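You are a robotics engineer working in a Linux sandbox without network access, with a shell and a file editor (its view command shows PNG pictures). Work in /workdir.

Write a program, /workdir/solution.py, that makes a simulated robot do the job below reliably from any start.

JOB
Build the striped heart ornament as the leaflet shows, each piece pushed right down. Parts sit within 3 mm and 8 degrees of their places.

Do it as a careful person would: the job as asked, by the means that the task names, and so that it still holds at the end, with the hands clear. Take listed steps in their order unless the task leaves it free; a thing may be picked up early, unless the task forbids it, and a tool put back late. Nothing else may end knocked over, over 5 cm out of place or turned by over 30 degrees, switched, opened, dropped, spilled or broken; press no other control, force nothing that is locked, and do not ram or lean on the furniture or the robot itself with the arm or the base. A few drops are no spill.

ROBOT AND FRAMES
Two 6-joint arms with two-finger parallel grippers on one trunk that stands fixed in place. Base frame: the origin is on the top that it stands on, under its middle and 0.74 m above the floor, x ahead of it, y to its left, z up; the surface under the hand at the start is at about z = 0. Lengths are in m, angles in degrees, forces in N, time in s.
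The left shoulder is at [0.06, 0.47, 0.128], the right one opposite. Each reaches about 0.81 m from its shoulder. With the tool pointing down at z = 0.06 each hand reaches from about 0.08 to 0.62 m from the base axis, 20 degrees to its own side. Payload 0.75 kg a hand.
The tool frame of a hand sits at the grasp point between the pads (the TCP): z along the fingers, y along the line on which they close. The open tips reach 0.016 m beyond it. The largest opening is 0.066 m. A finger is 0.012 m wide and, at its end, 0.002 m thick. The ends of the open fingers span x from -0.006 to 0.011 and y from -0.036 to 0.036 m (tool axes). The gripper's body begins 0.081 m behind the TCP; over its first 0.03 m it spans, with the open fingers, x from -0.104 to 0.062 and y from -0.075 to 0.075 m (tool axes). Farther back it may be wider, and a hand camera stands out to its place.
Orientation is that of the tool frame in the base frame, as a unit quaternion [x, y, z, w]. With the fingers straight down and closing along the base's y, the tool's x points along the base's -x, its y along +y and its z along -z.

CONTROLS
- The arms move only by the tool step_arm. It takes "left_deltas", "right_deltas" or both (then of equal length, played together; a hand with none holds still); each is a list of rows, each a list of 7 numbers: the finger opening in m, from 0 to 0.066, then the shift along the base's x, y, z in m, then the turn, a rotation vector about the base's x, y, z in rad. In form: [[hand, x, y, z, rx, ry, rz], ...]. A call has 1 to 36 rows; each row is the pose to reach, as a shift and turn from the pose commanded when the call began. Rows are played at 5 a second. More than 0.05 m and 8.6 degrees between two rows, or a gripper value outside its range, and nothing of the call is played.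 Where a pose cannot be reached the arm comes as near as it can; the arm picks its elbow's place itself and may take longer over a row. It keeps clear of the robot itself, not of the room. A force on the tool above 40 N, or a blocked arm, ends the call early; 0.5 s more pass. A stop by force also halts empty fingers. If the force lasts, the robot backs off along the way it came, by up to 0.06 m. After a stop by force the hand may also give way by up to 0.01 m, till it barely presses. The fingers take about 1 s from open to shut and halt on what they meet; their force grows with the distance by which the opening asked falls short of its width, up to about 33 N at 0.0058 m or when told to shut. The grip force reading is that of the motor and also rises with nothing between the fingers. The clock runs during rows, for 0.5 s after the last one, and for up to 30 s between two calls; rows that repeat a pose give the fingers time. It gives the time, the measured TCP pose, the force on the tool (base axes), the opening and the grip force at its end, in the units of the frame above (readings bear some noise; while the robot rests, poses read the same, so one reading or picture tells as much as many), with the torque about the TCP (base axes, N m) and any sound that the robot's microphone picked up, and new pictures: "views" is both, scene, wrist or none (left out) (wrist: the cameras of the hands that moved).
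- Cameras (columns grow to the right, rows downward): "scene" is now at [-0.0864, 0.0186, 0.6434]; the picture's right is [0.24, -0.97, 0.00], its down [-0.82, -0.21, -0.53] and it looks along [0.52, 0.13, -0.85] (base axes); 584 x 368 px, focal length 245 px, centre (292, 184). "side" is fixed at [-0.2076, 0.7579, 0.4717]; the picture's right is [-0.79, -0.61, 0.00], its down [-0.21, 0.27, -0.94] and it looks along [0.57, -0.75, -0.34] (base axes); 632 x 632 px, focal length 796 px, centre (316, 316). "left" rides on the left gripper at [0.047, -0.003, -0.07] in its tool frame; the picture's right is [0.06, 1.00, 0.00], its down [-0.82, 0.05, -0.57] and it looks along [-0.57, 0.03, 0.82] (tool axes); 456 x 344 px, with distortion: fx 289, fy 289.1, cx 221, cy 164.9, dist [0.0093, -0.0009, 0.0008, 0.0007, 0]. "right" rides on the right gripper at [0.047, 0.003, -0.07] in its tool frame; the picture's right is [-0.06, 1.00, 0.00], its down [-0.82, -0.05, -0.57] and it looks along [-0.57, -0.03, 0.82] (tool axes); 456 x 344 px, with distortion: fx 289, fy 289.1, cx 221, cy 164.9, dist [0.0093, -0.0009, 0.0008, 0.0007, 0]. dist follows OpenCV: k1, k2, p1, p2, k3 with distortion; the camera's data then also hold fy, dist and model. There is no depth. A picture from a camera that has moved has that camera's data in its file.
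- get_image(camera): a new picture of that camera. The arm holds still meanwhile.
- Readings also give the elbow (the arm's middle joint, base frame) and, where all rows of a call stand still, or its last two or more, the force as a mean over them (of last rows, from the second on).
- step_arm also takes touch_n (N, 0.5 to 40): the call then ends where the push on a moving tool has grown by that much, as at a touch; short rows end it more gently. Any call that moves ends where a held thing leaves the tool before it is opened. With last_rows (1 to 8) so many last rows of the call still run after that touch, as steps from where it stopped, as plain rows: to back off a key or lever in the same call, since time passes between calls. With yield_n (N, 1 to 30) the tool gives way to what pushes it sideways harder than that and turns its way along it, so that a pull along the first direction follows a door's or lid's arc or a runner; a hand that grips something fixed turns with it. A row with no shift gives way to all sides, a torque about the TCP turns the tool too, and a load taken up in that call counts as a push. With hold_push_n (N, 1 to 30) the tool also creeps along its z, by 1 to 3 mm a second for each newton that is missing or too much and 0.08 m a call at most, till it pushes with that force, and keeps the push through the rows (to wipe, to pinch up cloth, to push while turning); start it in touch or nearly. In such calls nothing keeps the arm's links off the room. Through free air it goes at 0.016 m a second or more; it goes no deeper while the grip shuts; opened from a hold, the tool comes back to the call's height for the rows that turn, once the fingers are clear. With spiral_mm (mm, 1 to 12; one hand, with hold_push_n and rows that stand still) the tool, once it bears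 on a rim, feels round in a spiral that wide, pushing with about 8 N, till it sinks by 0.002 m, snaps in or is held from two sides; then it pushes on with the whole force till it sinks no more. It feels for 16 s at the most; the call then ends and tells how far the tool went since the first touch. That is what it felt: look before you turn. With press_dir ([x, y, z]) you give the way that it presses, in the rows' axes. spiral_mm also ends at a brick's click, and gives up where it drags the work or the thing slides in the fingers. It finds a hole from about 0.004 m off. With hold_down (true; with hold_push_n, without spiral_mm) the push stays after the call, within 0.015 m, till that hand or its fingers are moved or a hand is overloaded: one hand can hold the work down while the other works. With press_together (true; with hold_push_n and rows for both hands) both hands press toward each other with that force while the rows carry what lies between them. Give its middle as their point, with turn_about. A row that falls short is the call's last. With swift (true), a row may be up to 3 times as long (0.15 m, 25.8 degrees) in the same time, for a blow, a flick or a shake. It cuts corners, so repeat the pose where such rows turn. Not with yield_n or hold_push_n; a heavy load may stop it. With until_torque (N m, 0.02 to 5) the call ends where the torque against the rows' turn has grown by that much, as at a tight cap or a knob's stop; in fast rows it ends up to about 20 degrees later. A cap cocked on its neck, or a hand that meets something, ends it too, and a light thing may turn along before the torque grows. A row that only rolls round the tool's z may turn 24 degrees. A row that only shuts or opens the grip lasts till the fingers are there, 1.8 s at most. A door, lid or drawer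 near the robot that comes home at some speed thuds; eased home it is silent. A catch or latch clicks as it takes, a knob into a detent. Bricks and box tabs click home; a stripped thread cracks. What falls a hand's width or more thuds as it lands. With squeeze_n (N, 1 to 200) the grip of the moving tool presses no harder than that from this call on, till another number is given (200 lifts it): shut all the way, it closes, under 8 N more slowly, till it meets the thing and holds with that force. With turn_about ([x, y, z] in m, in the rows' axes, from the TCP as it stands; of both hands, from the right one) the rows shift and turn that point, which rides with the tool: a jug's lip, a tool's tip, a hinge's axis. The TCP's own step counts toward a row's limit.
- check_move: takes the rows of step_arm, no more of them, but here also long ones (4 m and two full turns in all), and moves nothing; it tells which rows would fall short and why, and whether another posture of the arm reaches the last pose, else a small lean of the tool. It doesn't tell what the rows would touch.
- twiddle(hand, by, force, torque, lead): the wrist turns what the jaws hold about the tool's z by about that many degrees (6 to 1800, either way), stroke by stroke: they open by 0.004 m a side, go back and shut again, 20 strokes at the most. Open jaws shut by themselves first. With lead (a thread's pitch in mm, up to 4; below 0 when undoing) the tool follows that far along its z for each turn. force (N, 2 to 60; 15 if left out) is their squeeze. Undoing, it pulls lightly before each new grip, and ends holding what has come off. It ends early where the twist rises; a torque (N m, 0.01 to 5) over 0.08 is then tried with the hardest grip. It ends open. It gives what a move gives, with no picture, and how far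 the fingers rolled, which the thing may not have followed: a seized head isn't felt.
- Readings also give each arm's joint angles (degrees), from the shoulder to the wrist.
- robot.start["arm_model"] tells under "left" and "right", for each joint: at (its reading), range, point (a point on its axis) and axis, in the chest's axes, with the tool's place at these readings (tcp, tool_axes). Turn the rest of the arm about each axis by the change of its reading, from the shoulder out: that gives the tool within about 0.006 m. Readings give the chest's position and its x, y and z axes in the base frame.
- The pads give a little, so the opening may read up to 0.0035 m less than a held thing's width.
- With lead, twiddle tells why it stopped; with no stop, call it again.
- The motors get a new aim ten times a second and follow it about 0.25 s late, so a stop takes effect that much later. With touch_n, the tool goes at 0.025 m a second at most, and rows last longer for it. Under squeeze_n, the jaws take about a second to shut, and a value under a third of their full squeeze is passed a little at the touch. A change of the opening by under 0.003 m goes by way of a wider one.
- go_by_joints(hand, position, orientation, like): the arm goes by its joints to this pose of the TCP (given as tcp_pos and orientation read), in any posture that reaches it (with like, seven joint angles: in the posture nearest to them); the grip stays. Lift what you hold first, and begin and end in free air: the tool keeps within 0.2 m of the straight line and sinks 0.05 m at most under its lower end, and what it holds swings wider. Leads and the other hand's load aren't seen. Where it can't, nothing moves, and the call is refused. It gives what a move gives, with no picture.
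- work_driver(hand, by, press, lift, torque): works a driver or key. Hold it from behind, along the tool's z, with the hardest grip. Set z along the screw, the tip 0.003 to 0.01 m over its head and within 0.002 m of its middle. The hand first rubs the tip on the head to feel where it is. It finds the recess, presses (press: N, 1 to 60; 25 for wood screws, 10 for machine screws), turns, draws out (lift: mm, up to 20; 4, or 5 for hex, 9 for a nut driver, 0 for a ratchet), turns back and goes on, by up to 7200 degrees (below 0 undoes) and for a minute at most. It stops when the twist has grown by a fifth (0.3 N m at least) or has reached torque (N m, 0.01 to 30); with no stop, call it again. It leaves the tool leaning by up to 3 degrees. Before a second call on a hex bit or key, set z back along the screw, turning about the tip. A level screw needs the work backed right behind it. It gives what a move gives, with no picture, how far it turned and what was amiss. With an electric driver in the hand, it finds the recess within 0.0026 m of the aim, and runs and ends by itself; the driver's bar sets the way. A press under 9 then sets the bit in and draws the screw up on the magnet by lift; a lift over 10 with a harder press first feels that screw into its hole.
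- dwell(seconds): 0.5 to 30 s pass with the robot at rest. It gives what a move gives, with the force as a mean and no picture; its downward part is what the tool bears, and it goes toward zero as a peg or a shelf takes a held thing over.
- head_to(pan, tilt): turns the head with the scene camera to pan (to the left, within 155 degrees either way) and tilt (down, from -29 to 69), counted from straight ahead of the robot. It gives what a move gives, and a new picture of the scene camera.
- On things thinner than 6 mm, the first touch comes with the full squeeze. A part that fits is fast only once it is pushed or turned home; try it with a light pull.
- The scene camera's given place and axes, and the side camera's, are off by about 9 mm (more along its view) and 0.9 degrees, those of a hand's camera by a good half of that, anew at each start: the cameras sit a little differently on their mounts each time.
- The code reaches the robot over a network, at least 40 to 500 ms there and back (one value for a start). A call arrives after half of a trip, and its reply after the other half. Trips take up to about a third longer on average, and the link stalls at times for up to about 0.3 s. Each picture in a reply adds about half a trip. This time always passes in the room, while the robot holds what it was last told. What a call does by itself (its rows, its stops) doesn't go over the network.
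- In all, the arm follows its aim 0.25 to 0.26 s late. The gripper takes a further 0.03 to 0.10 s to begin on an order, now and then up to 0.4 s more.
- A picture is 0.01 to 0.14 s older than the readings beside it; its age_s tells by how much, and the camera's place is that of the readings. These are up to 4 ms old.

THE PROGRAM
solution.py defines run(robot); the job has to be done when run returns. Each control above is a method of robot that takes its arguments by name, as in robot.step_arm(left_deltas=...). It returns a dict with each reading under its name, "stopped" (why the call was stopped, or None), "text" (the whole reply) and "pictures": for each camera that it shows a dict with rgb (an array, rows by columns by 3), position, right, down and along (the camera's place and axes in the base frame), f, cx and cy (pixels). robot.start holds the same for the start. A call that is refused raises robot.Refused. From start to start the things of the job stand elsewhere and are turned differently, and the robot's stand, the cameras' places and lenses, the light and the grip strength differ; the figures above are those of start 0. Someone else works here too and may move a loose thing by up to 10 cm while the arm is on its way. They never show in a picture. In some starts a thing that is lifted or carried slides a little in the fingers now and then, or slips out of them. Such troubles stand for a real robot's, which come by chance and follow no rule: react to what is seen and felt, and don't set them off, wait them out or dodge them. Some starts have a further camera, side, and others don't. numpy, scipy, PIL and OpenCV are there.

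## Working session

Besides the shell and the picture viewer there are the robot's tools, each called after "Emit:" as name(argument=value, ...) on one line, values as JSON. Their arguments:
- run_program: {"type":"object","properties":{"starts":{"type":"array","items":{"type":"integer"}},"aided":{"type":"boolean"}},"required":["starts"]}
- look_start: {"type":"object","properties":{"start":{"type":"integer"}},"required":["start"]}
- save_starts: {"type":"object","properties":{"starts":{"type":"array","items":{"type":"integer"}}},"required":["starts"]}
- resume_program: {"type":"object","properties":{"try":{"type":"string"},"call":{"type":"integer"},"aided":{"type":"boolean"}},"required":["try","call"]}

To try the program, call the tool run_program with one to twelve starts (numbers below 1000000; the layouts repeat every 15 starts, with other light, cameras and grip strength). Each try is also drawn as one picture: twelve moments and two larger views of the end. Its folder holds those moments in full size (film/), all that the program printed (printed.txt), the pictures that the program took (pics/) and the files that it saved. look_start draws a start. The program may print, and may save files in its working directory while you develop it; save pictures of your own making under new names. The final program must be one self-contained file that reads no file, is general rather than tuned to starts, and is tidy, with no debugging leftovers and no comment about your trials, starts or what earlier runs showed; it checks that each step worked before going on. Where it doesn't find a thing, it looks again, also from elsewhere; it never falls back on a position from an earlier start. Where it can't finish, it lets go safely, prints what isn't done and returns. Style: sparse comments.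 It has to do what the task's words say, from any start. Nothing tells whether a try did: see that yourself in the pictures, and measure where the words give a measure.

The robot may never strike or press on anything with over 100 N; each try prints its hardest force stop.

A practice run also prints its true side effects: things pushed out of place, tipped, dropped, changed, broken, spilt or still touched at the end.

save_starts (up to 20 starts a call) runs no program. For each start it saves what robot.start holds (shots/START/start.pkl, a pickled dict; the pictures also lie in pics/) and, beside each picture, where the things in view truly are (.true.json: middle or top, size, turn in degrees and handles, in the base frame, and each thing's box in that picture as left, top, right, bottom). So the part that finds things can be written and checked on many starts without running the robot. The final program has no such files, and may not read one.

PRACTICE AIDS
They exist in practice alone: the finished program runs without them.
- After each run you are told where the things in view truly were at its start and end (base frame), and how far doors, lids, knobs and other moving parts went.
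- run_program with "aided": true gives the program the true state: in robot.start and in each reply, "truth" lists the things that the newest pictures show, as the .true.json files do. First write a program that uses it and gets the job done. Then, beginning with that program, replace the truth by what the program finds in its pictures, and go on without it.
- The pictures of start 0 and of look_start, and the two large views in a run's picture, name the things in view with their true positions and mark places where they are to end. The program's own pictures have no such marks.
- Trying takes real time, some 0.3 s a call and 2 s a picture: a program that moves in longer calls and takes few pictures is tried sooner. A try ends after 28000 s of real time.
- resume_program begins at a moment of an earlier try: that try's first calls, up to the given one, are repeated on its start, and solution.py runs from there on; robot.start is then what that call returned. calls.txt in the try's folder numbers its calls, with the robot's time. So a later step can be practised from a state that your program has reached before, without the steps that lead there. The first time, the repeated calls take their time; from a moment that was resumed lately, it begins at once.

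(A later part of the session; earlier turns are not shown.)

View /workdir/runs/014_start7/film.png

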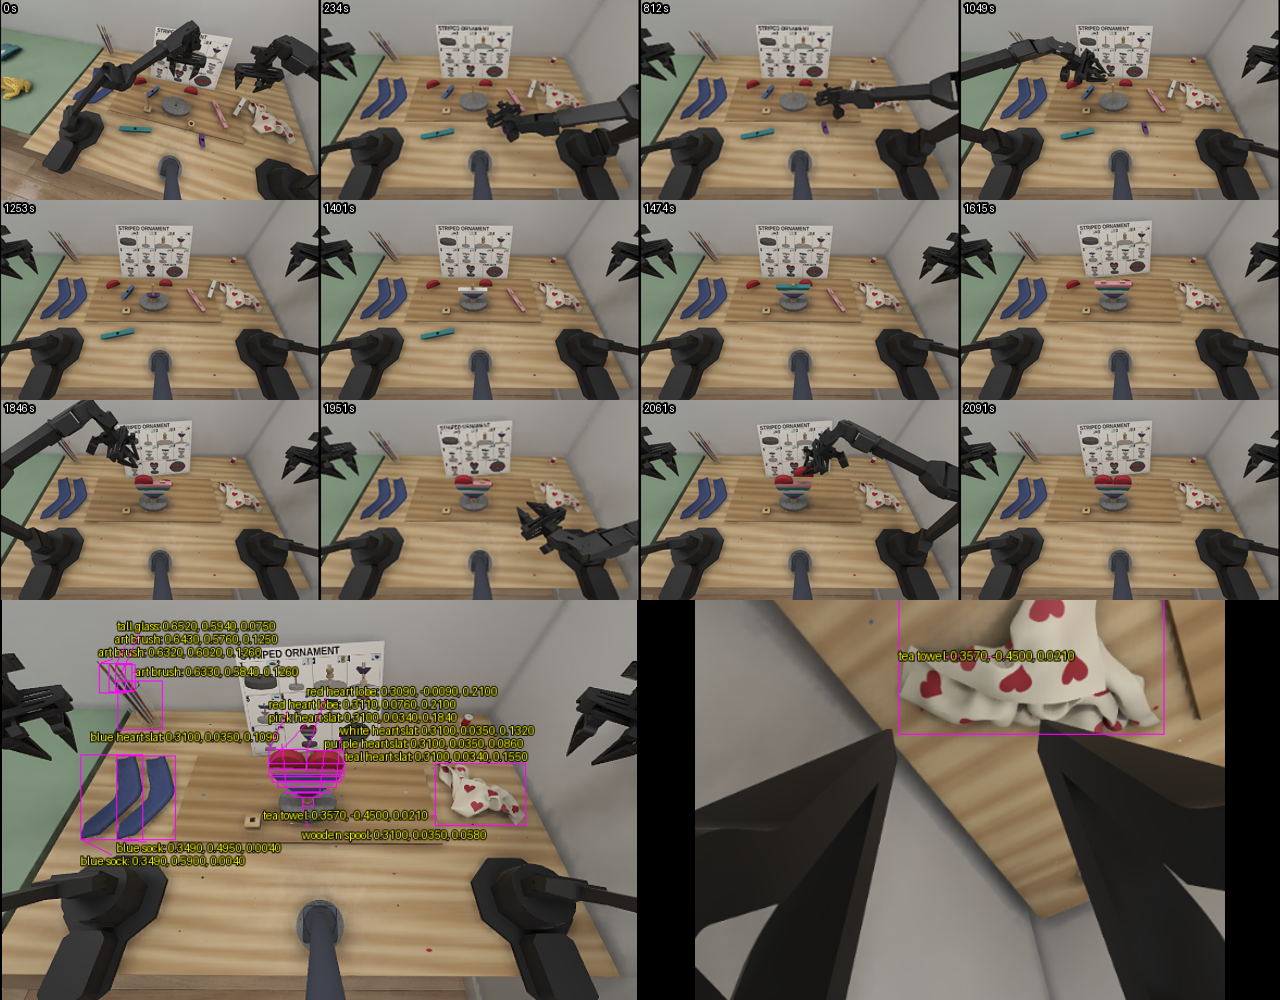

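```bash
cd /workdir && cat runs/014_start1/log.txt | cut -c1-220; wc runs/014_start7/log.txt; du -sh runs/014_*; df -h /workdir | tail -1
```

```text
3 == tour t=36
23 recal ba5064:95/93 pu1050:93/92 bl1145:96/94 wh1669:98/96 te1530:95/89 pi1060:64/57 r11787:92/89 r21322:92/89
23    choose do -> 1156:43/38 do[-64.1 148.8 103.4] lean[ 0.4 -5.6] yaw1.7 T[-55 145  90] t0 y0
23    identify do -> 0.404 do[-64.1 148.8 103.4] lean[ 0.4 -5.6] yaw1.7 T[-55 145  90] t0 y0
23    choose do -> 509:53/35 do[311.3 210.9  20.6] lean[57.2  2.8] yaw-12.4 T[-55 145  90] t0 y0
23    identify do -> 0.440 do[311.3 210.9  20.6] lean[57.2  2.8] yaw-12.4 T[-55 145  90] t0 y0
23    choose do -> 208:80/49 do[354.8 207.  112.5] lean[11.  -1.8] yaw84.2 T[-55 145  90] t0 y0
23    identify do -> 0.644 do[354.8 207.  112.5] lean[11.  -1.8] yaw84.2 T[-55 145  90] t0 y0
23    choose sp -> 472:91/88 sp[ -15.6 -170.1   25. ] lean[-0.  -0.9] yaw89.4 T[ -16 -170   26] t0 y20
23    identify sp -> 0.896 sp[ -15.6 -170.1   25. ] lean[-0.  -0.9] yaw89.4 T[ -16 -170   26] t0 y20
23    choose pi -> 922:90/86 pi[  58.5 -294.2   21.5] lean[ 2.2 -0.4] yaw-11.1 T[  60 -294   21] t0 y-11
23    identify pi -> 0.884 pi[  58.5 -294.2   21.5] lean[ 2.2 -0.4] yaw-11.1 T[  60 -294   21] t0 y-11
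23 recal ba5061:95/93 do531:52/32 sp528:90/87 pu1055:94/92 bl1147:96/94 wh1668:98/96 te1529:95/89 pi1078:82/76 r11790:92/89 r21321:92/89
23 == review t=214
24 == grasp do left 50/[-2.  0.  0.] 0.032 t=228
26   see l do171:24/4 | do[355.6 207.6 112.6] lean[11.  -1.8] yaw84.1 T[-55 145  90] t0 y0
26    choose do -> 203:14/7 do[354.6 206.8 115.7] lean[10.9 -3. ] yaw84.1 T[-55 145  90] t0 y0
26 SETBACK the dowel is not where it was
26 == review t=235
28 == find do t=241
31   see ll  | 
31    choose do -> 307:39/31 do[-86.8 251.5  30.5] lean[-20.1  53.6] yaw-72.5 T[-55 145  90] t0 y0
31    identify do -> 0.352 do[-86.8 251.5  30.5] lean[-20.1  53.6] yaw-72.5 T[-55 145  90] t0 y0
34   see rr te177:0/0 | 
34    choose do -> 249:51/43 do[ 140.4 -223.8   20.1] lean[-3.4 56.6] yaw-36.0 T[-55 145  90] t0 y0
34    identify do -> 0.470 do[ 140.4 -223.8   20.1] lean[-3.4 56.6] yaw-36.0 T[-55 145  90] t0 y0
36   see rr bl135:68/44 te169:0/0 | 
36    choose do -> 105:71/66 do[  64.2 -297.1    9.5] lean[13.3 55.1] yaw40.8 T[-55 145  90] t0 y0
36    identify do -> 0.687 do[  64.2 -297.1    9.5] lean[13.3 55.1] yaw40.8 T[-55 145  90] t0 y0
36 SETBACK the dowel cannot be gripped where it lies
36 == review t=300
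38 == find do t=308
41   see ll  | 
41    choose do -> 277:65/54 do[-92.3 253.6  28.7] lean[-22.1  52.9] yaw-62.9 T[-55 145  90] t0 y0
41    identify do -> 0.591 do[-92.3 253.6  28.7] lean[-22.1  52.9] yaw-62.9 T[-55 145  90] t0 y0
44   see rr te177:6/1 | 
44    choose do -> 240:49/38 do[ 137.1 -229.3   23.7] lean[-4.1 56.4] yaw-35.1 T[-55 145  90] t0 y0
44    identify do -> 0.434 do[ 137.1 -229.3   23.7] lean[-4.1 56.4] yaw-35.1 T[-55 145  90] t0 y0
47   see ll  | 
47    choose do -> 159:47/41 do[ 70.1 284.6  17.3] lean[ 4.7 55.9] yaw55.4 T[-55 145  90] t0 y0
47    identify do -> 0.438 do[ 70.1 284.6  17.3] lean[ 4.7 55.9] yaw55.4 T[-55 145  90] t0 y0
47 == tour t=399
69   see rr te177:10/4 | 
69    choose do -> 263:50/41 do[ 140.5 -223.8   20.5] lean[-3.4 56.6] yaw-34.9 T[-55 145  90] t0 y0
69    identify do -> 0.457 do[ 140.5 -223.8   20.5] lean[-3.4 56.6] yaw-34.9 T[-55 145  90] t0 y0
72   see ll  | 
72    choose do -> 363:48/36 do[205.9 -57.6   4.4] lean[ 5.9 56.5] yaw-39.0 T[-55 145  90] t0 y0
72    identify do -> 0.423 do[205.9 -57.6   4.4] lean[ 5.9 56.5] yaw-39.0 T[-55 145  90] t0 y0
75   see rr  | 
75    choose do -> 251:65/54 do[  63.2 -300.4   26.2] lean[11.  56.2] yaw10.2 T[-55 145  90] t0 y0
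75    identify do -> 0.598 do[  63.2 -300.4   26.2] lean[11.  56.2] yaw10.2 T[-55 145  90] t0 y0
75 SETBACK the dowel is not to be seen
75 == review t=658
77 == find do t=665
80   see ll  | 
80    choose do -> 271:65/49 do[-89.6 250.   28.8] lean[-22.2  52.8] yaw-79.0 T[-55 145  90] t0 y0
80    identify do -> 0.573 do[-89.6 250.   28.8] lean[-22.2  52.8] yaw-79.0 T[-55 145  90] t0 y0
83   see rr te177:12/8 | 
83    choose do -> 224:32/28 do[ 136.8 -228.7   24. ] lean[-4.5 56.3] yaw-44.7 T[-55 145  90] t0 y0
83    identify do -> 0.302 do[ 136.8 -228.7   24. ] lean[-4.5 56.3] yaw-44.7 T[-55 145  90] t0 y0
86   see ll  | 
86    choose do -> 201:49/42 do[ 68.9 279.7  22.2] lean[ 3. 56.] yaw46.5 T[-55 145  90] t0 y0
86    identify do -> 0.454 do[ 68.9 279.7  22.2] lean[ 3. 56.] yaw46.5 T[-55 145  90] t0 y0
86 == tour t=743
108   see rr te177:0/0 | 
108    choose do -> 264:45/41 do[ 134.8 -224.1   18.7] lean[ 0.6 56.7] yaw-18.2 T[-55 145  90] t0 y0
108    identify do -> 0.429 do[ 134.8 -224.1   18.7] lean[ 0.6 56.7] yaw-18.2 T[-55 145  90] t0 y0
111   see ll  | 
111    choose do -> 353:52/43 do[205.1 -56.2   4.7] lean[ 7.7 56.4] yaw-49.0 T[-55 145  90] t0 y0
111    identify do -> 0.472 do[205.1 -56.2   4.7] lean[ 7.7 56.4] yaw-49.0 T[-55 145  90] t0 y0
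114   see rr sp11:55/54 | 
114    choose do -> 151:72/66 do[  58.2 -288.1   16.4] lean[ 9.2 56.2] yaw34.4 T[-55 145  90] t0 y0
114    identify do -> 0.686 do[  58.2 -288.1   16.4] lean[ 9.2 56.2] yaw34.4 T[-55 145  90] t0 y0
114 SETBACK the dowel cannot be gripped where it lies
116 END t=1003 
    
   sp[ -15.9 -170.5   26.3] lean[ 0. -0.] yaw89.3 T[ -16 -170   26] t0 y20 
   pu[ -33.1 -338.9   20.6] lean[-0.5  1.3] yaw-77.5 T[ -33 -338   21] t0 y-77 
   bl[ 67.8 268.6  21. ] lean[-1.  -0.2] yaw1.0 T[ 67 268  21] t0 y1 
   wh[ 130.1 -235.7   20. ] lean[-0.6 -0.1] yaw2.9 T[ 130 -235   21] t0 y3 
   te[-94.  250.6  21.3] lean[-0.  -0.1] yaw22.7 T[-94 250  21] t0 y23 
   pi[  59.6 -294.6   20.8] lean[0.8 0.2] yaw-11.3 T[  60 -294   21] t0 y-11 
   r1[121.3 -16.3  28.8] lean[-0.1 -0.3] yaw34.4 T[121 -16  29] t0 y35 
   r2[137.7 228.7  29. ] lean[-1.1 -0.3] yaw36.2 T[137 228  29] t0 y37
  924 18153 91806 runs/014_start7/log.txt
24M	runs/014_start1
127M	runs/014_start7
/dev/vda        252G  2.1G   80G   3% /
```

```bash
cd /workdir && grep -E "==|SETBACK|identify|END|recal|->|!" runs/014_start7/log.txt | grep -v choose | cut -c1-150; tail -9 runs/014_start7/log.txt; ls -la --time-style=full-iso runs/014_start1 runs/014_start7 | head -30
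```

```text
3 == tour t=34
23 recal ba4750:95/92 pu1311:94/93 bl1486:97/94 wh1216:95/94 te1154:98/95 pi1023:76/69 r1811:95/93 r21478:95/92
23    identify do -> 0.870 do[-55.4 145.1  91.1] lean[ 0.3 -0.4] yaw89.9 T[-55 145  90] t0 y0
23    identify sp -> 0.907 sp[-86.9 -95.6  26.1] lean[-0.3 -0.5] yaw89.0 T[-87 -95  26] t0 y-4
23    identify pi -> 0.878 pi[  20.3 -236.6   21.4] lean[ 0.4 -0.7] yaw-65.4 T[  20 -236   21] t0 y-66
23 recal ba4633:97/96 do1069:93/91 sp699:92/89 pu1297:95/94 bl1466:97/97 wh1216:95/94 te1151:98/95 pi1024:76/69 r1820:95/92 r21481:95/92
23 == review t=199
24 == grasp do left 50/[-2.  0.  0.] 0.032 t=214
32 == insert do t=231
36 == enter do t=241
43    enter do -> True do[  0.5  -0.  113.5] lean[0.3 0. ] yaw0.3 T[  0   1 113] t1 y-88
43 == slide_home do t=257
49    press do 0.096 -> None do[ 1.  -1.1 99.3] lean[ 0.7 -1. ] yaw0.0 T[ 1 -1 99] t1 y-89
49    slide_home do -> True do[ 1.  -1.1 99.3] lean[ 0.7 -1. ] yaw0.0 T[ 1 -1 99] t1 y-89
49 == let_go do 0.032 t=271
53 == review t=280
55 == grasp sp right 48/[-4.  0. 12.] 0.052 t=285
64 == set_down sp 0.052 t=327
73    press sp 0.014 -> None sp[  19.8 -140.3   26.7] lean[0.4 0.9] yaw-59.6 T[  20 -139   26] t1 y9
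73 == let_go sp 0.052 t=382
75 == review t=389
78 == grasp sp right 48/[-4.  0. 12.] 0.052 t=401
87 == set_down sp 0.052 t=441
96    press sp 0.014 -> None sp[  20.8 -139.1   26.7] lean[0.2 0.4] yaw-59.7 T[  19 -139   28] t7 y8
96 == let_go sp 0.052 t=484
98 == review t=491
101 == grasp sp right 48/[-4.  0. 12.] 0.052 t=499
109 == set_down sp 0.052 t=531
118    press sp 0.014 -> None sp[  19.3 -138.    26.9] lean[-0.1 -0.6] yaw30.1 T[  21 -139   28] t8 y7
118 == let_go sp 0.052 t=563
120 == review t=568
122 == grasp sp right 48/[-4.  0. 12.] 0.052 t=572
131 == set_down sp 0.052 t=612
140    press sp 0.014 -> None sp[  19.  -141.4   26.8] lean[0.5 0.2] yaw-59.9 T[  18 -142   27] t6 y7
140 == let_go sp 0.052 t=649
142 == review t=654
145 == grasp sp right 48/[-4.  0. 12.] 0.052 t=665
153 == set_down sp 0.052 t=702
162    press sp 0.014 -> None sp[  19.8 -138.3   26.5] lean[ 0.1 -0.8] yaw29.6 T[  21 -140   28] t7 y7
162 == let_go sp 0.052 t=746
164 == review t=752
166 == grasp sp right 48/[-4.  0. 12.] 0.052 t=759
175 == set_down sp 0.052 t=805
183    press sp 0.014 -> None sp[  20.2 -142.4   27. ] lean[0.  0.3] yaw-60.0 T[  18 -143   28] t7 y7
183 == let_go sp 0.052 t=843
185 == review t=849
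188 == grasp sp right 48/[-4.  0. 12.] 0.052 t=857
198 == set_down sp 0.052 t=893
207    press sp 0.014 -> None sp[  18.6 -138.8   26.4] lean[ 0.3 -0.7] yaw29.7 T[  21 -141   28] t7 y7
207 == let_go sp 0.052 t=930
209 == review t=935
211 == grasp sp right 48/[-4.  0. 12.] 0.052 t=940
220 == set_down sp 0.052 t=977
229    press sp 0.014 -> None sp[  20.7 -142.7   26.7] lean[0.1 0.3] yaw-60.1 T[  18 -143   28] t8 y7
229 == let_go sp 0.052 t=1007
231 == review t=1011
234 == grasp sp right 48/[-4.  0. 12.] 0.052 t=1019
242 == set_down sp 0.052 t=1053
251    press sp 0.014 -> None sp[  18.8 -140.3   26.9] lean[ 0.3 -0.6] yaw29.5 T[  21 -143   28] t7 y7
251 == let_go sp 0.052 t=1088
253 == review t=1094
255 == grasp sp right 48/[-4.  0. 12.] 0.052 t=1099
265 == set_down sp 0.052 t=1138
274    press sp 0.014 -> None sp[  18.8 -142.5   27.1] lean[0.1 0.4] yaw-59.7 T[  17 -143   27] t6 y7
274 == let_go sp 0.052 t=1176
276 == review t=1181
279 == grasp sp right 48/[-4.  0. 12.] 0.052 t=1188
287 == set_down sp 0.052 t=1219
296    press sp 0.014 -> None sp[  17.7 -141.    26.6] lean[ 0.1 -0.9] yaw29.0 T[  19 -142   28] t7 y7
296 == let_go sp 0.052 t=1252
298 == review t=1258
300 == grasp sp right 48/[-4.  0. 12.] 0.052 t=1263
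309 == set_down sp 0.052 t=1302
318    press sp 0.014 -> None sp[  18.8 -141.5   26.5] lean[0.2 0.2] yaw-59.8 T[  16 -142   28] t11 y8
318 == let_go sp 0.052 t=1340
320 == review t=1345
323 == grasp sp right 54/[-4.  0. 12.] 0.052 t=1352
331 == set_down sp 0.052 t=1386
340    press sp 0.014 -> None sp[ -61.1 -181.5   26.9] lean[-0.6 -0. ] yaw-60.6 T[ -59 -180   28] t10 y47
340 == let_go sp 0.052 t=1424
342 == review t=1429
344 == grasp sp left 48/[-4.  0. 12.] 0.052 t=1434
353 == insert sp t=1466
358 == enter sp t=1490
367    enter sp -> False sp[  0.2  -1.3 197.8] lean[-0.2 -0.6] yaw0.2 T[  0   1 198] t7 y-26
370 == enter sp t=1524
377    enter sp -> False sp[ -0.7  -1.7 196.6] lean[-1.6  1.7] yaw1.0 T[ -1   1 197] t5 y-25
380 == enter sp t=1550
387    enter sp -> False sp[ -0.5  -2.6 197.3] lean[-1.7  1.3] yaw1.5 T[ -1   0 197] t6 y-24
390 == enter sp t=1575
400    enter sp -> True sp[  0.7  -1.5 191.6] lean[-0.9  1.8] yaw1.0 T[  1   0 191] t1 y-24
400 == slide_home sp t=1602
412    press sp 0.054 -> None sp[ 0.1 -0.1 58.4] lean[-0.1  0.2] yaw0.8 T[ 0  0 58] t0 y-25
412    slide_home sp -> True sp[ 0.1 -0.1 58.4] lean[-0.1  0.2] yaw0.8 T[ 0  0 58] t0 y-25
412 == let_go sp 0.052 t=1643
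416 == review t=1652
418 == grasp pu right 40/[12.   0.   2.5] 0.042 t=1657
421 SETBACK the purple slat is not where it was
421 == review t=1665
423 == find pu t=1671
426    identify pu -> 0.915 pu[-167.3 -232.9   11.2] lean[-0.   0.1] yaw86.0 T[-168 -232   12] t0 y86
426 == grasp pu right 40/[12.   0.   2.5] 0.042 t=1684
434 == insert pu t=1708
439 == enter pu t=1724
446    enter pu -> True pu[  0.7  -0.1 185. ] lean[-0.  -1.2] yaw0.1 T[  0   0 184] t1 y0
446 == slide_home pu t=1741
455    press pu 0.083 -> None pu[-0.   2.1 87.7] lean[-0.1 -0.8] yaw-0.1 T[ 0  2 87] t1 y0
455    slide_home pu -> True pu[-0.   2.1 87.7] lean[-0.1 -0.8] yaw-0.1 T[ 0  2 87] t1 y0
455 == let_go pu 0.042 t=1768
459 == review t=1776
461 == grasp bl left 30/[0.  0.  2.5] 0.042 t=1781
470 == insert bl t=1810
475 == enter bl t=1833
482    enter bl -> True bl[  0.7   0.3 184.1] lean[0.6 0.7] yaw0.5 T[  0   1 183] t0 y0
482 == slide_home bl t=1853
490    press bl 0.106 -> None bl[  1.1  -1.5 111.3] lean[ 0.  -0.5] yaw0.4 T[  1  -1 110] t1 y0
490    slide_home bl -> True bl[  1.1  -1.5 111.3] lean[ 0.  -0.5] yaw0.4 T[  1  -1 110] t1 y0
490 == let_go bl 0.042 t=1883
494 == review t=1894
496 == grasp wh right 30/[0.  0.  2.5] 0.042 t=1899
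504 == insert wh t=1926
509 == enter wh t=1945
516    enter wh -> True wh[  1.7  -0.4 186. ] lean[ 0.8 -0.3] yaw0.3 T[  1   0 185] t2 y1
516 == slide_home wh t=1964
524    press wh 0.129 -> None wh[ -0.9  -5.5 133. ] lean[-0.4  0. ] yaw0.0 T[ -1   2 132] t0 y0
524    slide_home wh -> True wh[ -0.9  -5.5 133. ] lean[-0.4  0. ] yaw0.0 T[ -1   2 132] t0 y0
524 == let_go wh 0.042 t=1995
528 == review t=2005
530 == grasp te left 30/[0.  0.  2.5] 0.042 t=2010
538 == insert te t=2029
542 == enter te t=2044
551    enter te -> True te[ -1.3   1.9 187. ] lean[-0.9  0.5] yaw0.0 T[ -2   2 185] t1 y0
551 == slide_home te t=2071
557    press te 0.152 -> None te[  0.5  -0.7 156.8] lean[ 0.1 -0. ] yaw0.4 T[  0   0 155] t0 y0
557    slide_home te -> True te[  0.5  -0.7 156.8] lean[ 0.1 -0. ] yaw0.4 T[  0   0 155] t0 y0
557 == let_go te 0.042 t=2102
561 == review t=2112
563 == grasp pi right 30/[0.  0.  2.5] 0.042 t=2119
564 SETBACK the pink slat is not where it was
564 == review t=2124
566 == find pi t=2129
569    identify pi -> 0.345 pi[217.4 -97.2  13.9] lean[56.6 -1.2] yaw-1.2 T[  20 -236   21] t0 y-65
571    identify pi -> 0.486 pi[ -13.1 -539.1   30.5] lean[ 1.7 -4.2] yaw21.4 T[  20 -236   21] t0 y-65
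573    identify pi -> 0.916 pi[  20.3 -236.    22.6] lean[ 0.4 -1.2] yaw-66.0 T[  20 -236   21] t0 y-65
573 == grasp pi right 30/[0.  0.  2.5] 0.042 t=2181
581 == insert pi t=2204
585 == enter pi t=2219
593    enter pi -> False pi[ -0.3  -1.3 190. ] lean[ 0.3 -0.5] yaw0.3 T[ -1  -1 188] t0 y0
596 == enter pi t=2256
607    enter pi -> False pi[ -0.6  -0.1 188.2] lean[-0.7 -1.1] yaw0.1 T[ -1   0 186] t1 y0
610 == enter pi t=2298
617    enter pi -> True pi[ -0.8   0.4 186.2] lean[-0.  -1.4] yaw-0.2 T[ -1   1 184] t1 y0
617 == slide_home pi t=2318
621    press pi 0.175 -> None pi[ -0.2  -1.  180.8] lean[0. 0.] yaw-0.3 T[ -1  -1 178] t0 y0
621    slide_home pi -> True pi[ -0.2  -1.  180.8] lean[0. 0.] yaw-0.3 T[ -1  -1 178] t0 y0
621 == let_go pi 0.042 t=2334
625 == review t=2342
627 == find r2 t=2348
630    identify r2 -> 0.087 r2[ 300.4 -146.6    9.1] lean[56.   9.6] yaw9.4 T[135 -70  29] t0 y-3
632    identify r2 -> 0.157 r2[ 265.4 -146.5   18.9] lean[-1.2 -0.8] yaw7.9 T[135 -70  29] t0 y-3
634    identify r2 -> 0.228 r2[  31.2 -496.6   17.9] lean[ 3.6 16.1] yaw-28.4 T[135 -70  29] t0 y-3
634 == tour t=2383
659    identify r2 -> 0.922 r2[135.2 -69.9  28.4] lean[-0.1  0.2] yaw-3.1 T[135 -70  29] t0 y-3
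660 == grasp r1 left 30/[0. 0. 0.] 0.042 t=2546
668 == insert r1 t=2575
672 == enter r1 t=2591
679    enter r1 -> True r1[  0.7  40.5 215.8] lean[-0.3  0.3] yaw0.3 T[  0  40 215] t2 y0
679 == slide_home r1 t=2612
684    press r1 0.206 -> None r1[  1.   41.1 210. ] lean[-0.1  1.4] yaw0.2 T[  1  42 209] t1 y0
684    slide_home r1 -> True r1[  1.   41.1 210. ] lean[-0.1  1.4] yaw0.2 T[  1  42 209] t1 y0
684 == let_go r1 0.042 t=2631
688 == review t=2638
690 == find r2 t=2643
693    identify r2 -> 0.000 r2[179.   92.5  12.8] lean[46.1 33.9] yaw36.0 T[135 -70  29] t0 y-3
695    identify r2 -> 0.000 r2[173.6  44.   23.6] lean[ 42.5 -38.2] yaw-42.3 T[135 -70  29] t0 y-3
698    identify r2 -> 0.095 r2[ 297.6 -146.4   12. ] lean[55.1 13.8] yaw13.0 T[135 -70  29] t0 y-3
698 == tour t=2676
722    identify r2 -> 0.892 r2[135.3 -70.2  28.7] lean[0.2 0.2] yaw-3.2 T[135 -70  29] t0 y-3
722 == grasp r2 right 30/[0. 0. 0.] 0.042 t=2845
732 == insert r2 t=2873
736 == enter r2 t=2885
744    enter r2 -> True r2[ -0.2 -44.7 214.3] lean[ 1.  -0.8] yaw-0.6 T[ -1 -44 214] t1 y0
744 == slide_home r2 t=2913
748    press r2 0.206 -> None r2[  0.2 -45.3 209.7] lean[ 0.9 -1.2] yaw-0.5 T[  0 -45 209] t1 y0
748    slide_home r2 -> True r2[  0.2 -45.3 209.7] lean[ 0.9 -1.2] yaw-0.5 T[  0 -45 209] t1 y0
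748 == let_go r2 0.042 t=2931
754 END t=2946 
   do[  0.1  -0.2 100.9] lean[-0.  -0.4] yaw-0.1 T[  0   0 100] t0 y89 
   sp[-1.   0.  56.6] lean[-1.7 -0.5] yaw1.8 T[ 0  0 58] t0 y-26 
   pu[ 0.3 -1.6 87.4] lean[-1.6  0.5] yaw1.0 T[ 0  0 86] t0 y0 
   bl[ -0.3  -1.  109.6] lean[1.4 0.8] yaw-0.5 T[  0   0 109] t0 y0 
   wh[ -0.2  -0.7 133.5] lean[5.  0.3] yaw-0.6 T[  0   0 132] t0 y0 
   te[  1.6  -1.2 155.6] lean[-1.9 -0.1] yaw-0.6 T[  0  -1 155] t0 y-1 
   pi[  0.5  -2.3 179.1] lean[-0.2 -0.8] yaw-0.0 T[  0  -1 178] t0 y-1 
   r1[  1.7  40.8 210.1] lean[-0.3  0.2] yaw-0.8 T[  1  41 210] t0 y-1 
   r2[ -0.2 -44.  210.1] lean[-0.2  0. ] yaw-0.4 T[ -1 -44 210] t0 y0
runs/014_start1:
total 1532
drwxr-xr-x  4 agent agent    4096 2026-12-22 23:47:58.466986758 +0000 .
drwxr-xr-x 21 agent agent    4096 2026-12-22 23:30:48.867032996 +0000 ..
-rw-r--r--  1 agent agent    2319 1970-01-01 00:00:00.000000000 +0000 calls.txt
drwxr-xr-x  2 agent agent    4096 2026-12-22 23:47:58.446986759 +0000 film
-rw-r--r--  1 agent agent 1439469 1970-01-01 00:00:00.000000000 +0000 film.png
-rw-r--r--  1 agent agent    5709 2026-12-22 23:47:32.942987904 +0000 log.txt
drwxr-xr-x  2 agent agent   12288 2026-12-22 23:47:32.930906082 +0000 pics
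-rw-r--r--  1 agent agent     142 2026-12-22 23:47:28.146988119 +0000 printed.txt
-rw-r--r--  1 agent agent   84661 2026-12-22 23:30:48.876085603 +0000 solution.py

runs/014_start7:
total 1632
drwxr-xr-x  4 agent agent    4096 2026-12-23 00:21:12.106897226 +0000 .
drwxr-xr-x 21 agent agent    4096 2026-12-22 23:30:48.867032996 +0000 ..
-rw-r--r--  1 agent agent   16184 1970-01-01 00:00:00.000000000 +0000 calls.txt
drwxr-xr-x  2 agent agent    4096 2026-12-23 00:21:12.026897229 +0000 film
-rw-r--r--  1 agent agent 1406418 1970-01-01 00:00:00.000000000 +0000 film.png
-rw-r--r--  1 agent agent   91806 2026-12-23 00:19:54.358900717 +0000 log.txt
drwxr-xr-x  2 agent agent   40960 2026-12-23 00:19:54.348500309 +0000 pics
-rw-r--r--  1 agent agent      70 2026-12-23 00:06:12.374937632 +0000 printed.txt
-rw-r--r--  1 agent agent   84661 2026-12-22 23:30:47.357046502 +0000 solution.py
```

```bash
cd /workdir/dev && ls -la ../runs/014_start1/ ../runs/014_start7/ | grep -E "pkl|txt"; ls ../runs/014_start1/pics | head -8; cat ../runs/014_start1/calls.txt | head -5; cat ../runs/014_start1/pics/$(ls ../runs/014_start1/pics | grep json | sed -n 6p) | head -c 900; find /workdir -name "log.pkl" | head
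```

```text
-rw-r--r--  1 agent agent    2319 Jan  1  1970 calls.txt
-rw-r--r--  1 agent agent    5709 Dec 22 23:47 log.txt
-rw-r--r--  1 agent agent     142 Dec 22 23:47 printed.txt
-rw-r--r--  1 agent agent   16184 Jan  1  1970 calls.txt
-rw-r--r--  1 agent agent   91806 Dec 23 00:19 log.txt
-rw-r--r--  1 agent agent      70 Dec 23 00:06 printed.txt
000_left.json
000_left.png
000_right.json
000_right.png
000_scene.json
000_scene.png
000_side.json
000_side.png
1 6.4 s step_arm
2 10.1 s step_arm
3 11.5 s head_to
4 39.1 s step_arm
5 42.2 s step_arm
{"position": [0.2248, 0.0122, 0.3416], "right": [0.3087, -0.9511, 0.0152], "down": [-0.9483, -0.3089, -0.0722], "along": [0.0733, 0.0078, -0.9973], "f": 289.0, "cx": 221.0, "cy": 164.9, "fy": 289.1, "dist": [0.0093, -0.0009, 0.0008, 0.0007, 0], "model": "radial", "age_s": 0.05}/workdir/runs/012_start2/log.pkl
/workdir/runs/008_start3/log.pkl
/workdir/runs/010_start4/log.pkl
/workdir/runs/010_start10/log.pkl
/workdir/runs/011_start1/log.pkl
/workdir/runs/012_start1/log.pkl
/workdir/runs/006_start3/log.pkl
/workdir/runs/007_start3/log.pkl
/workdir/runs/005_start3/log.pkl
/workdir/runs/010_start12/log.pkl
```

```bash
cd /workdir/runs && ls 014_start1/pics | grep png | head -30 | tr '\n' ' '; echo; ls 014_start7/pics | grep png | tail -5 | tr '\n' ' '; ls 014_start7/pics | grep -c png;  ls 014_start7/pics | head -20 | tr '\n' ' '; sed -n 1,30p 014_start1/calls.txt | tr '\n' ';'; ls -la 010_start4/log.pkl 012_start1/log.pkl 013_start1/log.pkl
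```

```text
000_left.png 000_right.png 000_scene.png 000_side.png 004_scene.png 005_left.png 007_left.png 010_left.png 012_left.png 013_left.png 015_left.png 016_left.png 018_left.png 021_right.png 023_right.png 026_right.png 027_right.png 029_right.png 031_right.png 032_right.png 034_right.png 037_scene.png 039_left.png 042_scene.png 043_scene.png 044_left.png 046_left.png 049_right.png 050_right.png 051_right.png 
787_right.png 788_right.png 791_right.png 792_scene.png 794_scene.png 640
000_left.json 000_left.png 000_right.json 000_right.png 000_scene.json 000_scene.png 000_side.json 000_side.png 004_scene.json 004_scene.png 005_left.json 005_left.png 007_left.json 007_left.png 008_left.json 008_left.png 012_left.json 012_left.png 013_left.json 013_left.png 1 6.4 s step_arm;2 10.1 s step_arm;3 11.5 s head_to;4 39.1 s step_arm;5 42.2 s step_arm;6 49.4 s step_arm;7 54.5 s step_arm;8 58.9 s step_arm;9 66.1 s step_arm;10 70.0 s step_arm;11 77.8 s step_arm;12 81.5 s step_arm;13 86.3 s step_arm;14 93.7 s step_arm;15 96.8 s step_arm;16 104.1 s step_arm;17 109.1 s step_arm;18 113.3 s step_arm;19 120.4 s step_arm;20 125.7 s step_arm;21 133.9 s step_arm;22 137.6 s step_arm;23 142.5 s step_arm;24 172.8 s get_image;25 180.1 s step_arm;26 182.3 s step_arm;27 190.6 s step_arm;28 190.9 s get_image;29 191.4 s get_image;30 212.7 s step_arm;-rw-r--r-- 1 agent agent 9301713 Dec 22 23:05 010_start4/log.pkl
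-rw-r--r-- 1 agent agent   10461 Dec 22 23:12 012_start1/log.pklls: cannot access '013_start1/log.pkl': No such file or directory
```

```bash
cd /workdir && awk '$1>=344 && $1<=372' runs/014_start7/log.txt | cut -c1-170; echo ...; awk '$1>=516 && $1<=528' runs/014_start7/log.txt | cut -c1-170; echo ...;  awk '$1>=561 && $1<=565' runs/014_start7/log.txt | cut -c1-250; awk '$1>=590 && $1<=597' runs/014_start7/log.txt | cut -c1-170
```

```text
344 == grasp sp left 48/[-4.  0. 12.] 0.052 t=1434
346   see l sp56:100/100 pi127:64/61 | do[ 0.2 -0.4 99.6] lean[ 0.2 -0.3] yaw0.5 T[  0   0 100] t0 y-89 sp[ -56.8 -178.9   26. ] lean[0.5 1.4] yaw-60.5 T[ -57 -178   26] 
347   see l sp56:100/100 pi100:69/67 | do[ 0.2 -0.4 99.6] lean[ 0.2 -0.3] yaw0.5 T[  0   0 100] t0 y-89 sp[ -56.7 -178.9   25.9] lean[0.3 1.8] yaw-60.5 T[ -57 -178   26] 
348   see l sp56:86/80 pi75:61/59 | do[ 0.2 -0.4 99.6] lean[ 0.2 -0.3] yaw0.5 T[  0   0 100] t0 y-89 sp[ -56.6 -178.8   26.2] lean[0.1 2. ] yaw-60.5 T[ -57 -178   26] t0 
349   see l sp56:89/81 | do[ 0.2 -0.4 99.6] lean[ 0.2 -0.3] yaw0.5 T[  0   0 100] t0 y-89 sp[ -56.6 -178.9   26.4] lean[0.  2.1] yaw-60.5 T[ -57 -178   26] t0 y48
352     mv sp[ -57.9 -173.4   38.5] lean[ 0.1 -0.3] yaw59.4 T[ -60 -171   39] t1 y34 F [ 0. -0. -6.] w 0.0288
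353     mv sp[ -54.9 -183.3  134.8] lean[-0.2  1.9] yaw59.5 T[ -58 -181  135] t1 y34 F [-1. -0. -6.] w 0.0288
353   see l sp50:90/82 | sp[ -58.6 -181.3  136.1] lean[0.4 1.3] yaw59.5 T[ -58 -181  135] t1 y34
353 == insert sp t=1466
355     mv sp[-33.3  31.1 252.4] lean[3.3 0. ] yaw-0.0 T[-34  31 251] t3 y-25 F [ 6. -7.  3.] w 0.0288
356   see ls sp56:100/100 | sp[-33.5  28.9 251.4] lean[3.3 6.8] yaw0.4 T[-34  31 251] t3 y-25
357     mv sp[ -0.3   3.4 234.9] lean[0.1 0.5] yaw1.3 T[ -1   6 235] t6 y-24 F [-6.  7. -4.] w 0.0288
358   see ls sp56:100/100 | sp[ -0.3   3.4 234.9] lean[0.1 0.6] yaw1.3 T[ -1   6 235] t6 y-24
358 == enter sp t=1490
359     mv sp[ -0.   -1.6 223.1] lean[ 0.2 -0.2] yaw0.3 T[  0   1 223] t7 y-25 F [-1.  3.  1.] w 0.0288
359   see l sp56:98/97 | sp[ -0.2  -1.9 223. ] lean[ 0.1 -0.1] yaw0.3 T[  0   1 223] t7 y-25
360     mv sp[  0.7  -1.5 212.9] lean[-0.2 -0.2] yaw0.3 T[  0   1 213] t7 y-25 F [ 1. -1.  4.] w 0.0288
360   see l sp56:100/100 | sp[  0.6  -1.5 213. ] lean[-0.2 -0.2] yaw0.3 T[  0   1 213] t7 y-25
361     mv sp[  0.6  -1.5 206.9] lean[-0.2 -0.2] yaw0.3 T[  0   1 207] t7 y-25 F [ 1. -0.  4.] w 0.0288
361   see l sp56:100/100 | sp[  0.5  -1.5 206.9] lean[-0.2 -0.2] yaw0.3 T[  0   1 207] t7 y-25
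362     mv sp[  0.3  -1.4 203.2] lean[ 0.  -0.6] yaw0.2 T[  0   2 203] t7 y-25 F [ 1. -1.  3.] w 0.0288
362   see l sp56:100/100 | sp[  0.2  -1.3 203.2] lean[ 0.  -0.7] yaw0.3 T[  0   2 203] t7 y-25
363     mv sp[ -0.4  -0.5 200.3] lean[ 0.2 -0.9] yaw0.3 T[  0   2 200] t7 y-25 F [ 2. -2.  4.] w 0.0288
363   see l sp56:100/100 | sp[ -0.4  -0.6 200.4] lean[ 0.1 -0.9] yaw0.3 T[  0   2 200] t7 y-25
364     mv sp[ -0.3  -0.7 200. ] lean[ 0.1 -0.9] yaw0.2 T[  0   2 200] t7 y-26 F [-0.  1.  2.] w 0.0288
364   see l sp56:100/100 | sp[ -0.3  -0.6 199.9] lean[ 0.1 -0.9] yaw0.3 T[  0   2 200] t7 y-26
365     mv sp[  1.5  -1.  198. ] lean[-0.5 -0.7] yaw0.2 T[  1   2 198] t7 y-25 F [ 3. -3.  4.] w 0.0288
365   see l sp56:100/100 | sp[  1.4  -1.  198.1] lean[-0.5 -0.7] yaw0.3 T[  1   2 198] t7 y-25
366     mv sp[  0.4  -0.6 197.7] lean[-0.2 -0.8] yaw0.2 T[  0   2 198] t7 y-26 F [-4.  4. -0.] w 0.0288
366   see l sp56:100/100 | sp[  0.5  -0.6 197.8] lean[-0.2 -0.8] yaw0.3 T[  0   2 198] t7 y-26
367     mv sp[  0.4  -1.2 198.1] lean[-0.2 -0.6] yaw0.2 T[  0   1 198] t7 y-26 F [ 2. -2.  5.] w 0.0288
367   see l sp56:100/100 | sp[  0.2  -1.3 197.8] lean[-0.2 -0.6] yaw0.2 T[  0   1 198] t7 y-26
367    enter sp -> False sp[  0.2  -1.3 197.8] lean[-0.2 -0.6] yaw0.2 T[  0   1 198] t7 y-26
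368     mv sp[  0.1   0.2 216.4] lean[ 0.7 -1.8] yaw0.0 T[  0   3 216] t8 y-26 F [-4.  2. -5.] w 0.0288
368   see l sp56:100/100 | sp[ -0.1   0.  216.4] lean[ 0.7 -1.8] yaw0.1 T[  0   3 216] t8 y-26
369     mv sp[  2.   -3.2 227.7] lean[ 0.6 -0.7] yaw1.0 T[  2   0 228] t7 y-25 F [ 0. -0. -6.] w 0.0288
370   see ls sp56:98/97 | sp[  2.   -3.1 227.7] lean[ 0.6 -0.7] yaw1.0 T[  2   0 228] t7 y-25
370 == enter sp t=1524
371     mv sp[  0.   -1.5 225.9] lean[-0.4  0.2] yaw0.3 T[  0   1 226] t6 y-25 F [ 8. -9.  2.] w 0.0288
371   see l sp56:98/97 | sp[  0.1  -1.5 226. ] lean[-0.4  0.2] yaw0.3 T[  0   1 226] t6 y-25
372     mv sp[  0.4   0.4 211.5] lean[-0.5  0.1] yaw0.9 T[  0   3 211] t7 y-25 F [ 8. -7.  3.] w 0.0288
372   see l sp56:100/100 | sp[  0.2   0.5 211.4] lean[-0.4  0.1] yaw0.9 T[  0   3 211] t7 y-25
...
516     mv wh[  1.9  -0.5 186.1] lean[ 0.8 -0.3] yaw0.4 T[  1   0 185] t2 y1 F [3. 4. 4.] w 0.0213
516   see r wh92:100/100 | wh[  1.7  -0.4 186. ] lean[ 0.8 -0.3] yaw0.3 T[  1   0 185] t2 y1
516    enter wh -> True wh[  1.7  -0.4 186. ] lean[ 0.8 -0.3] yaw0.3 T[  1   0 185] t2 y1
516 == slide_home wh t=1964
517     mv wh[  0.4  -1.5 166.5] lean[0.2 0.1] yaw0.3 T[  0  -1 165] t1 y1 F [2. 3. 3.] w 0.0213
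518     mv wh[  0.2  -0.5 149.3] lean[-0.2 -0.3] yaw-0.2 T[  0   0 148] t1 y0 F [1. 2. 3.] w 0.0213
519     mv wh[ -0.7   0.4 137.2] lean[-0.2 -0.4] yaw-0.1 T[ -1   1 136] t1 y0 F [1. 0. 4.] w 0.0213
520     mv wh[ -0.2   1.  134.5] lean[-0.2 -0.5] yaw-0.1 T[ -1   2 133] t1 y0 F [3. 3. 6.] w 0.0213
521     mv wh[ -0.1   1.7 133.2] lean[-0.4 -0.7] yaw-0.0 T[ -1   2 132] t1 y0 F [2. 1. 6.] w 0.0213
522     mv wh[ -0.1   2.4 133.2] lean[-0.4 -1. ] yaw-0.0 T[ -1   3 132] t0 y0 F [3. 2. 8.] w 0.0213
523     mv wh[  0.    3.7 132.8] lean[-0.5 -1.4] yaw-0.1 T[  0   4 132] t1 y0 F [ 4.  4. 12.] w 0.0213
524     mv wh[ -0.8   1.6 132.8] lean[-0.3 -0.8] yaw0.1 T[ -1   2 132] t0 y0 F [-4. -5.  1.] w 0.0213
524   see r wh53:83/41 | wh[ -0.9   1.3 133.4] lean[-0.4  0.3] yaw0.1 T[ -1   2 132] t0 y0
524    choose wh -> 63:86/42 wh[ -0.9  -5.5 133. ] lean[-0.4  0. ] yaw0.0 T[ -1   2 132] t0 y0
524    press wh 0.129 -> None wh[ -0.9  -5.5 133. ] lean[-0.4  0. ] yaw0.0 T[ -1   2 132] t0 y0
524    slide_home wh -> True wh[ -0.9  -5.5 133. ] lean[-0.4  0. ] yaw0.0 T[ -1   2 132] t0 y0
524 == let_go wh 0.042 t=1995
528   see rs pu65:68/62 wh355:97/97 te322:97/95 | wh[ -0.9   1.6 132.5] lean[-0.2  0.1] yaw0.1 T[ -1   2 132] t0 y0 te[-180.1  170.7   12.2] lean[ 0.2 -0.1] yaw12.4 T[-18
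528 == review t=2005
...
561   see ls bl99:70/45 te367:92/79 pi97:75/68 | te[  0.4  -0.7 155.7] lean[-0.4  0.2] yaw0.2 T[  0   0 155] t0 y0 pi[  19.1 -233.2   20.8] lean[-0.2 -0. ] yaw-70.1 T[  20 -236   21] t0 y-65
561 == review t=2112
563 == grasp pi right 30/[0.  0.  2.5] 0.042 t=2119
564   see r pi165:56/53 | te[  0.4  -0.7 155.7] lean[-0.4  0.2] yaw0.2 T[  0   0 155] t0 y0 pi[  19.1 -233.3   20.2] lean[1.3 0.3] yaw-70.6 T[  20 -236   21] t0 y-65
564    choose pi -> 165:52/50 pi[  19.1 -233.    19.6] lean[2.4 0.2] yaw-70.5 T[  20 -236   21] t0 y-65
564 SETBACK the pink slat is not where it was
564 == review t=2124
590     mv pi[ -0.5  -1.6 198.4] lean[ 0.2 -0. ] yaw0.2 T[ -1  -1 196] t0 y0 F [5. 8. 1.] w 0.0216
590   see r pi103:94/93 | pi[ -0.4  -1.6 198.4] lean[0.2 0. ] yaw0.2 T[ -1  -1 196] t0 y0
591     mv pi[  1.2  -0.2 198.8] lean[-0.1 -0.5] yaw0.0 T[  1   0 196] t0 y0 F [6. 9. 4.] w 0.0216
591   see r pi103:95/94 | pi[  1.1  -0.3 198.8] lean[ 0.  -0.4] yaw-0.1 T[  1   0 196] t0 y0
592     mv pi[ -0.2  -1.3 190.6] lean[ 0.3 -0.3] yaw0.1 T[ -1  -1 188] t0 y0 F [ 4.  6. -2.] w 0.0216
592   see r pi103:96/94 | pi[ -0.3  -1.1 190.7] lean[ 0.3 -0.3] yaw0.1 T[ -1  -1 188] t0 y0
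593     mv pi[ -0.5  -1.2 190. ] lean[ 0.3 -0.5] yaw0.3 T[ -1  -1 188] t0 y0 F [ 7. 10.  2.] w 0.0216
593   see r pi103:95/92 | pi[ -0.3  -1.3 190. ] lean[ 0.3 -0.5] yaw0.3 T[ -1  -1 188] t0 y0
593    enter pi -> False pi[ -0.3  -1.3 190. ] lean[ 0.3 -0.5] yaw0.3 T[ -1  -1 188] t0 y0
594     mv pi[  1.   -2.2 225.9] lean[ 0.4 -0.2] yaw-0.5 T[  0  -2 224] t0 y0 F [-2. -2. -6.] w 0.0216
594   see r pi103:94/92 | pi[  1.   -2.1 225.9] lean[ 0.3 -0.2] yaw-0.5 T[  0  -2 224] t0 y0
595     mv pi[  1.5  -1.3 230.3] lean[ 0.  -0.6] yaw-0.3 T[  1  -1 228] t1 y0 F [-3. -5. -5.] w 0.0216
596   see rs do74:41/36 pu66:65/54 pi156:96/92 r264:59/45 | pi[  1.5  -1.3 230.3] lean[-0.  -0.4] yaw-0.3 T[  1  -1 228] t1 y0
596 == enter pi t=2256
597     mv pi[  1.5   0.  217.7] lean[-0.4 -0.5] yaw-0.3 T[  1   1 215] t1 y0 F [5. 7. 3.] w 0.0216
597   see r pi103:94/92 | pi[  1.5   0.  217.7] lean[-0.4 -0.6] yaw-0.3 T[  1   1 215] t1 y0
```

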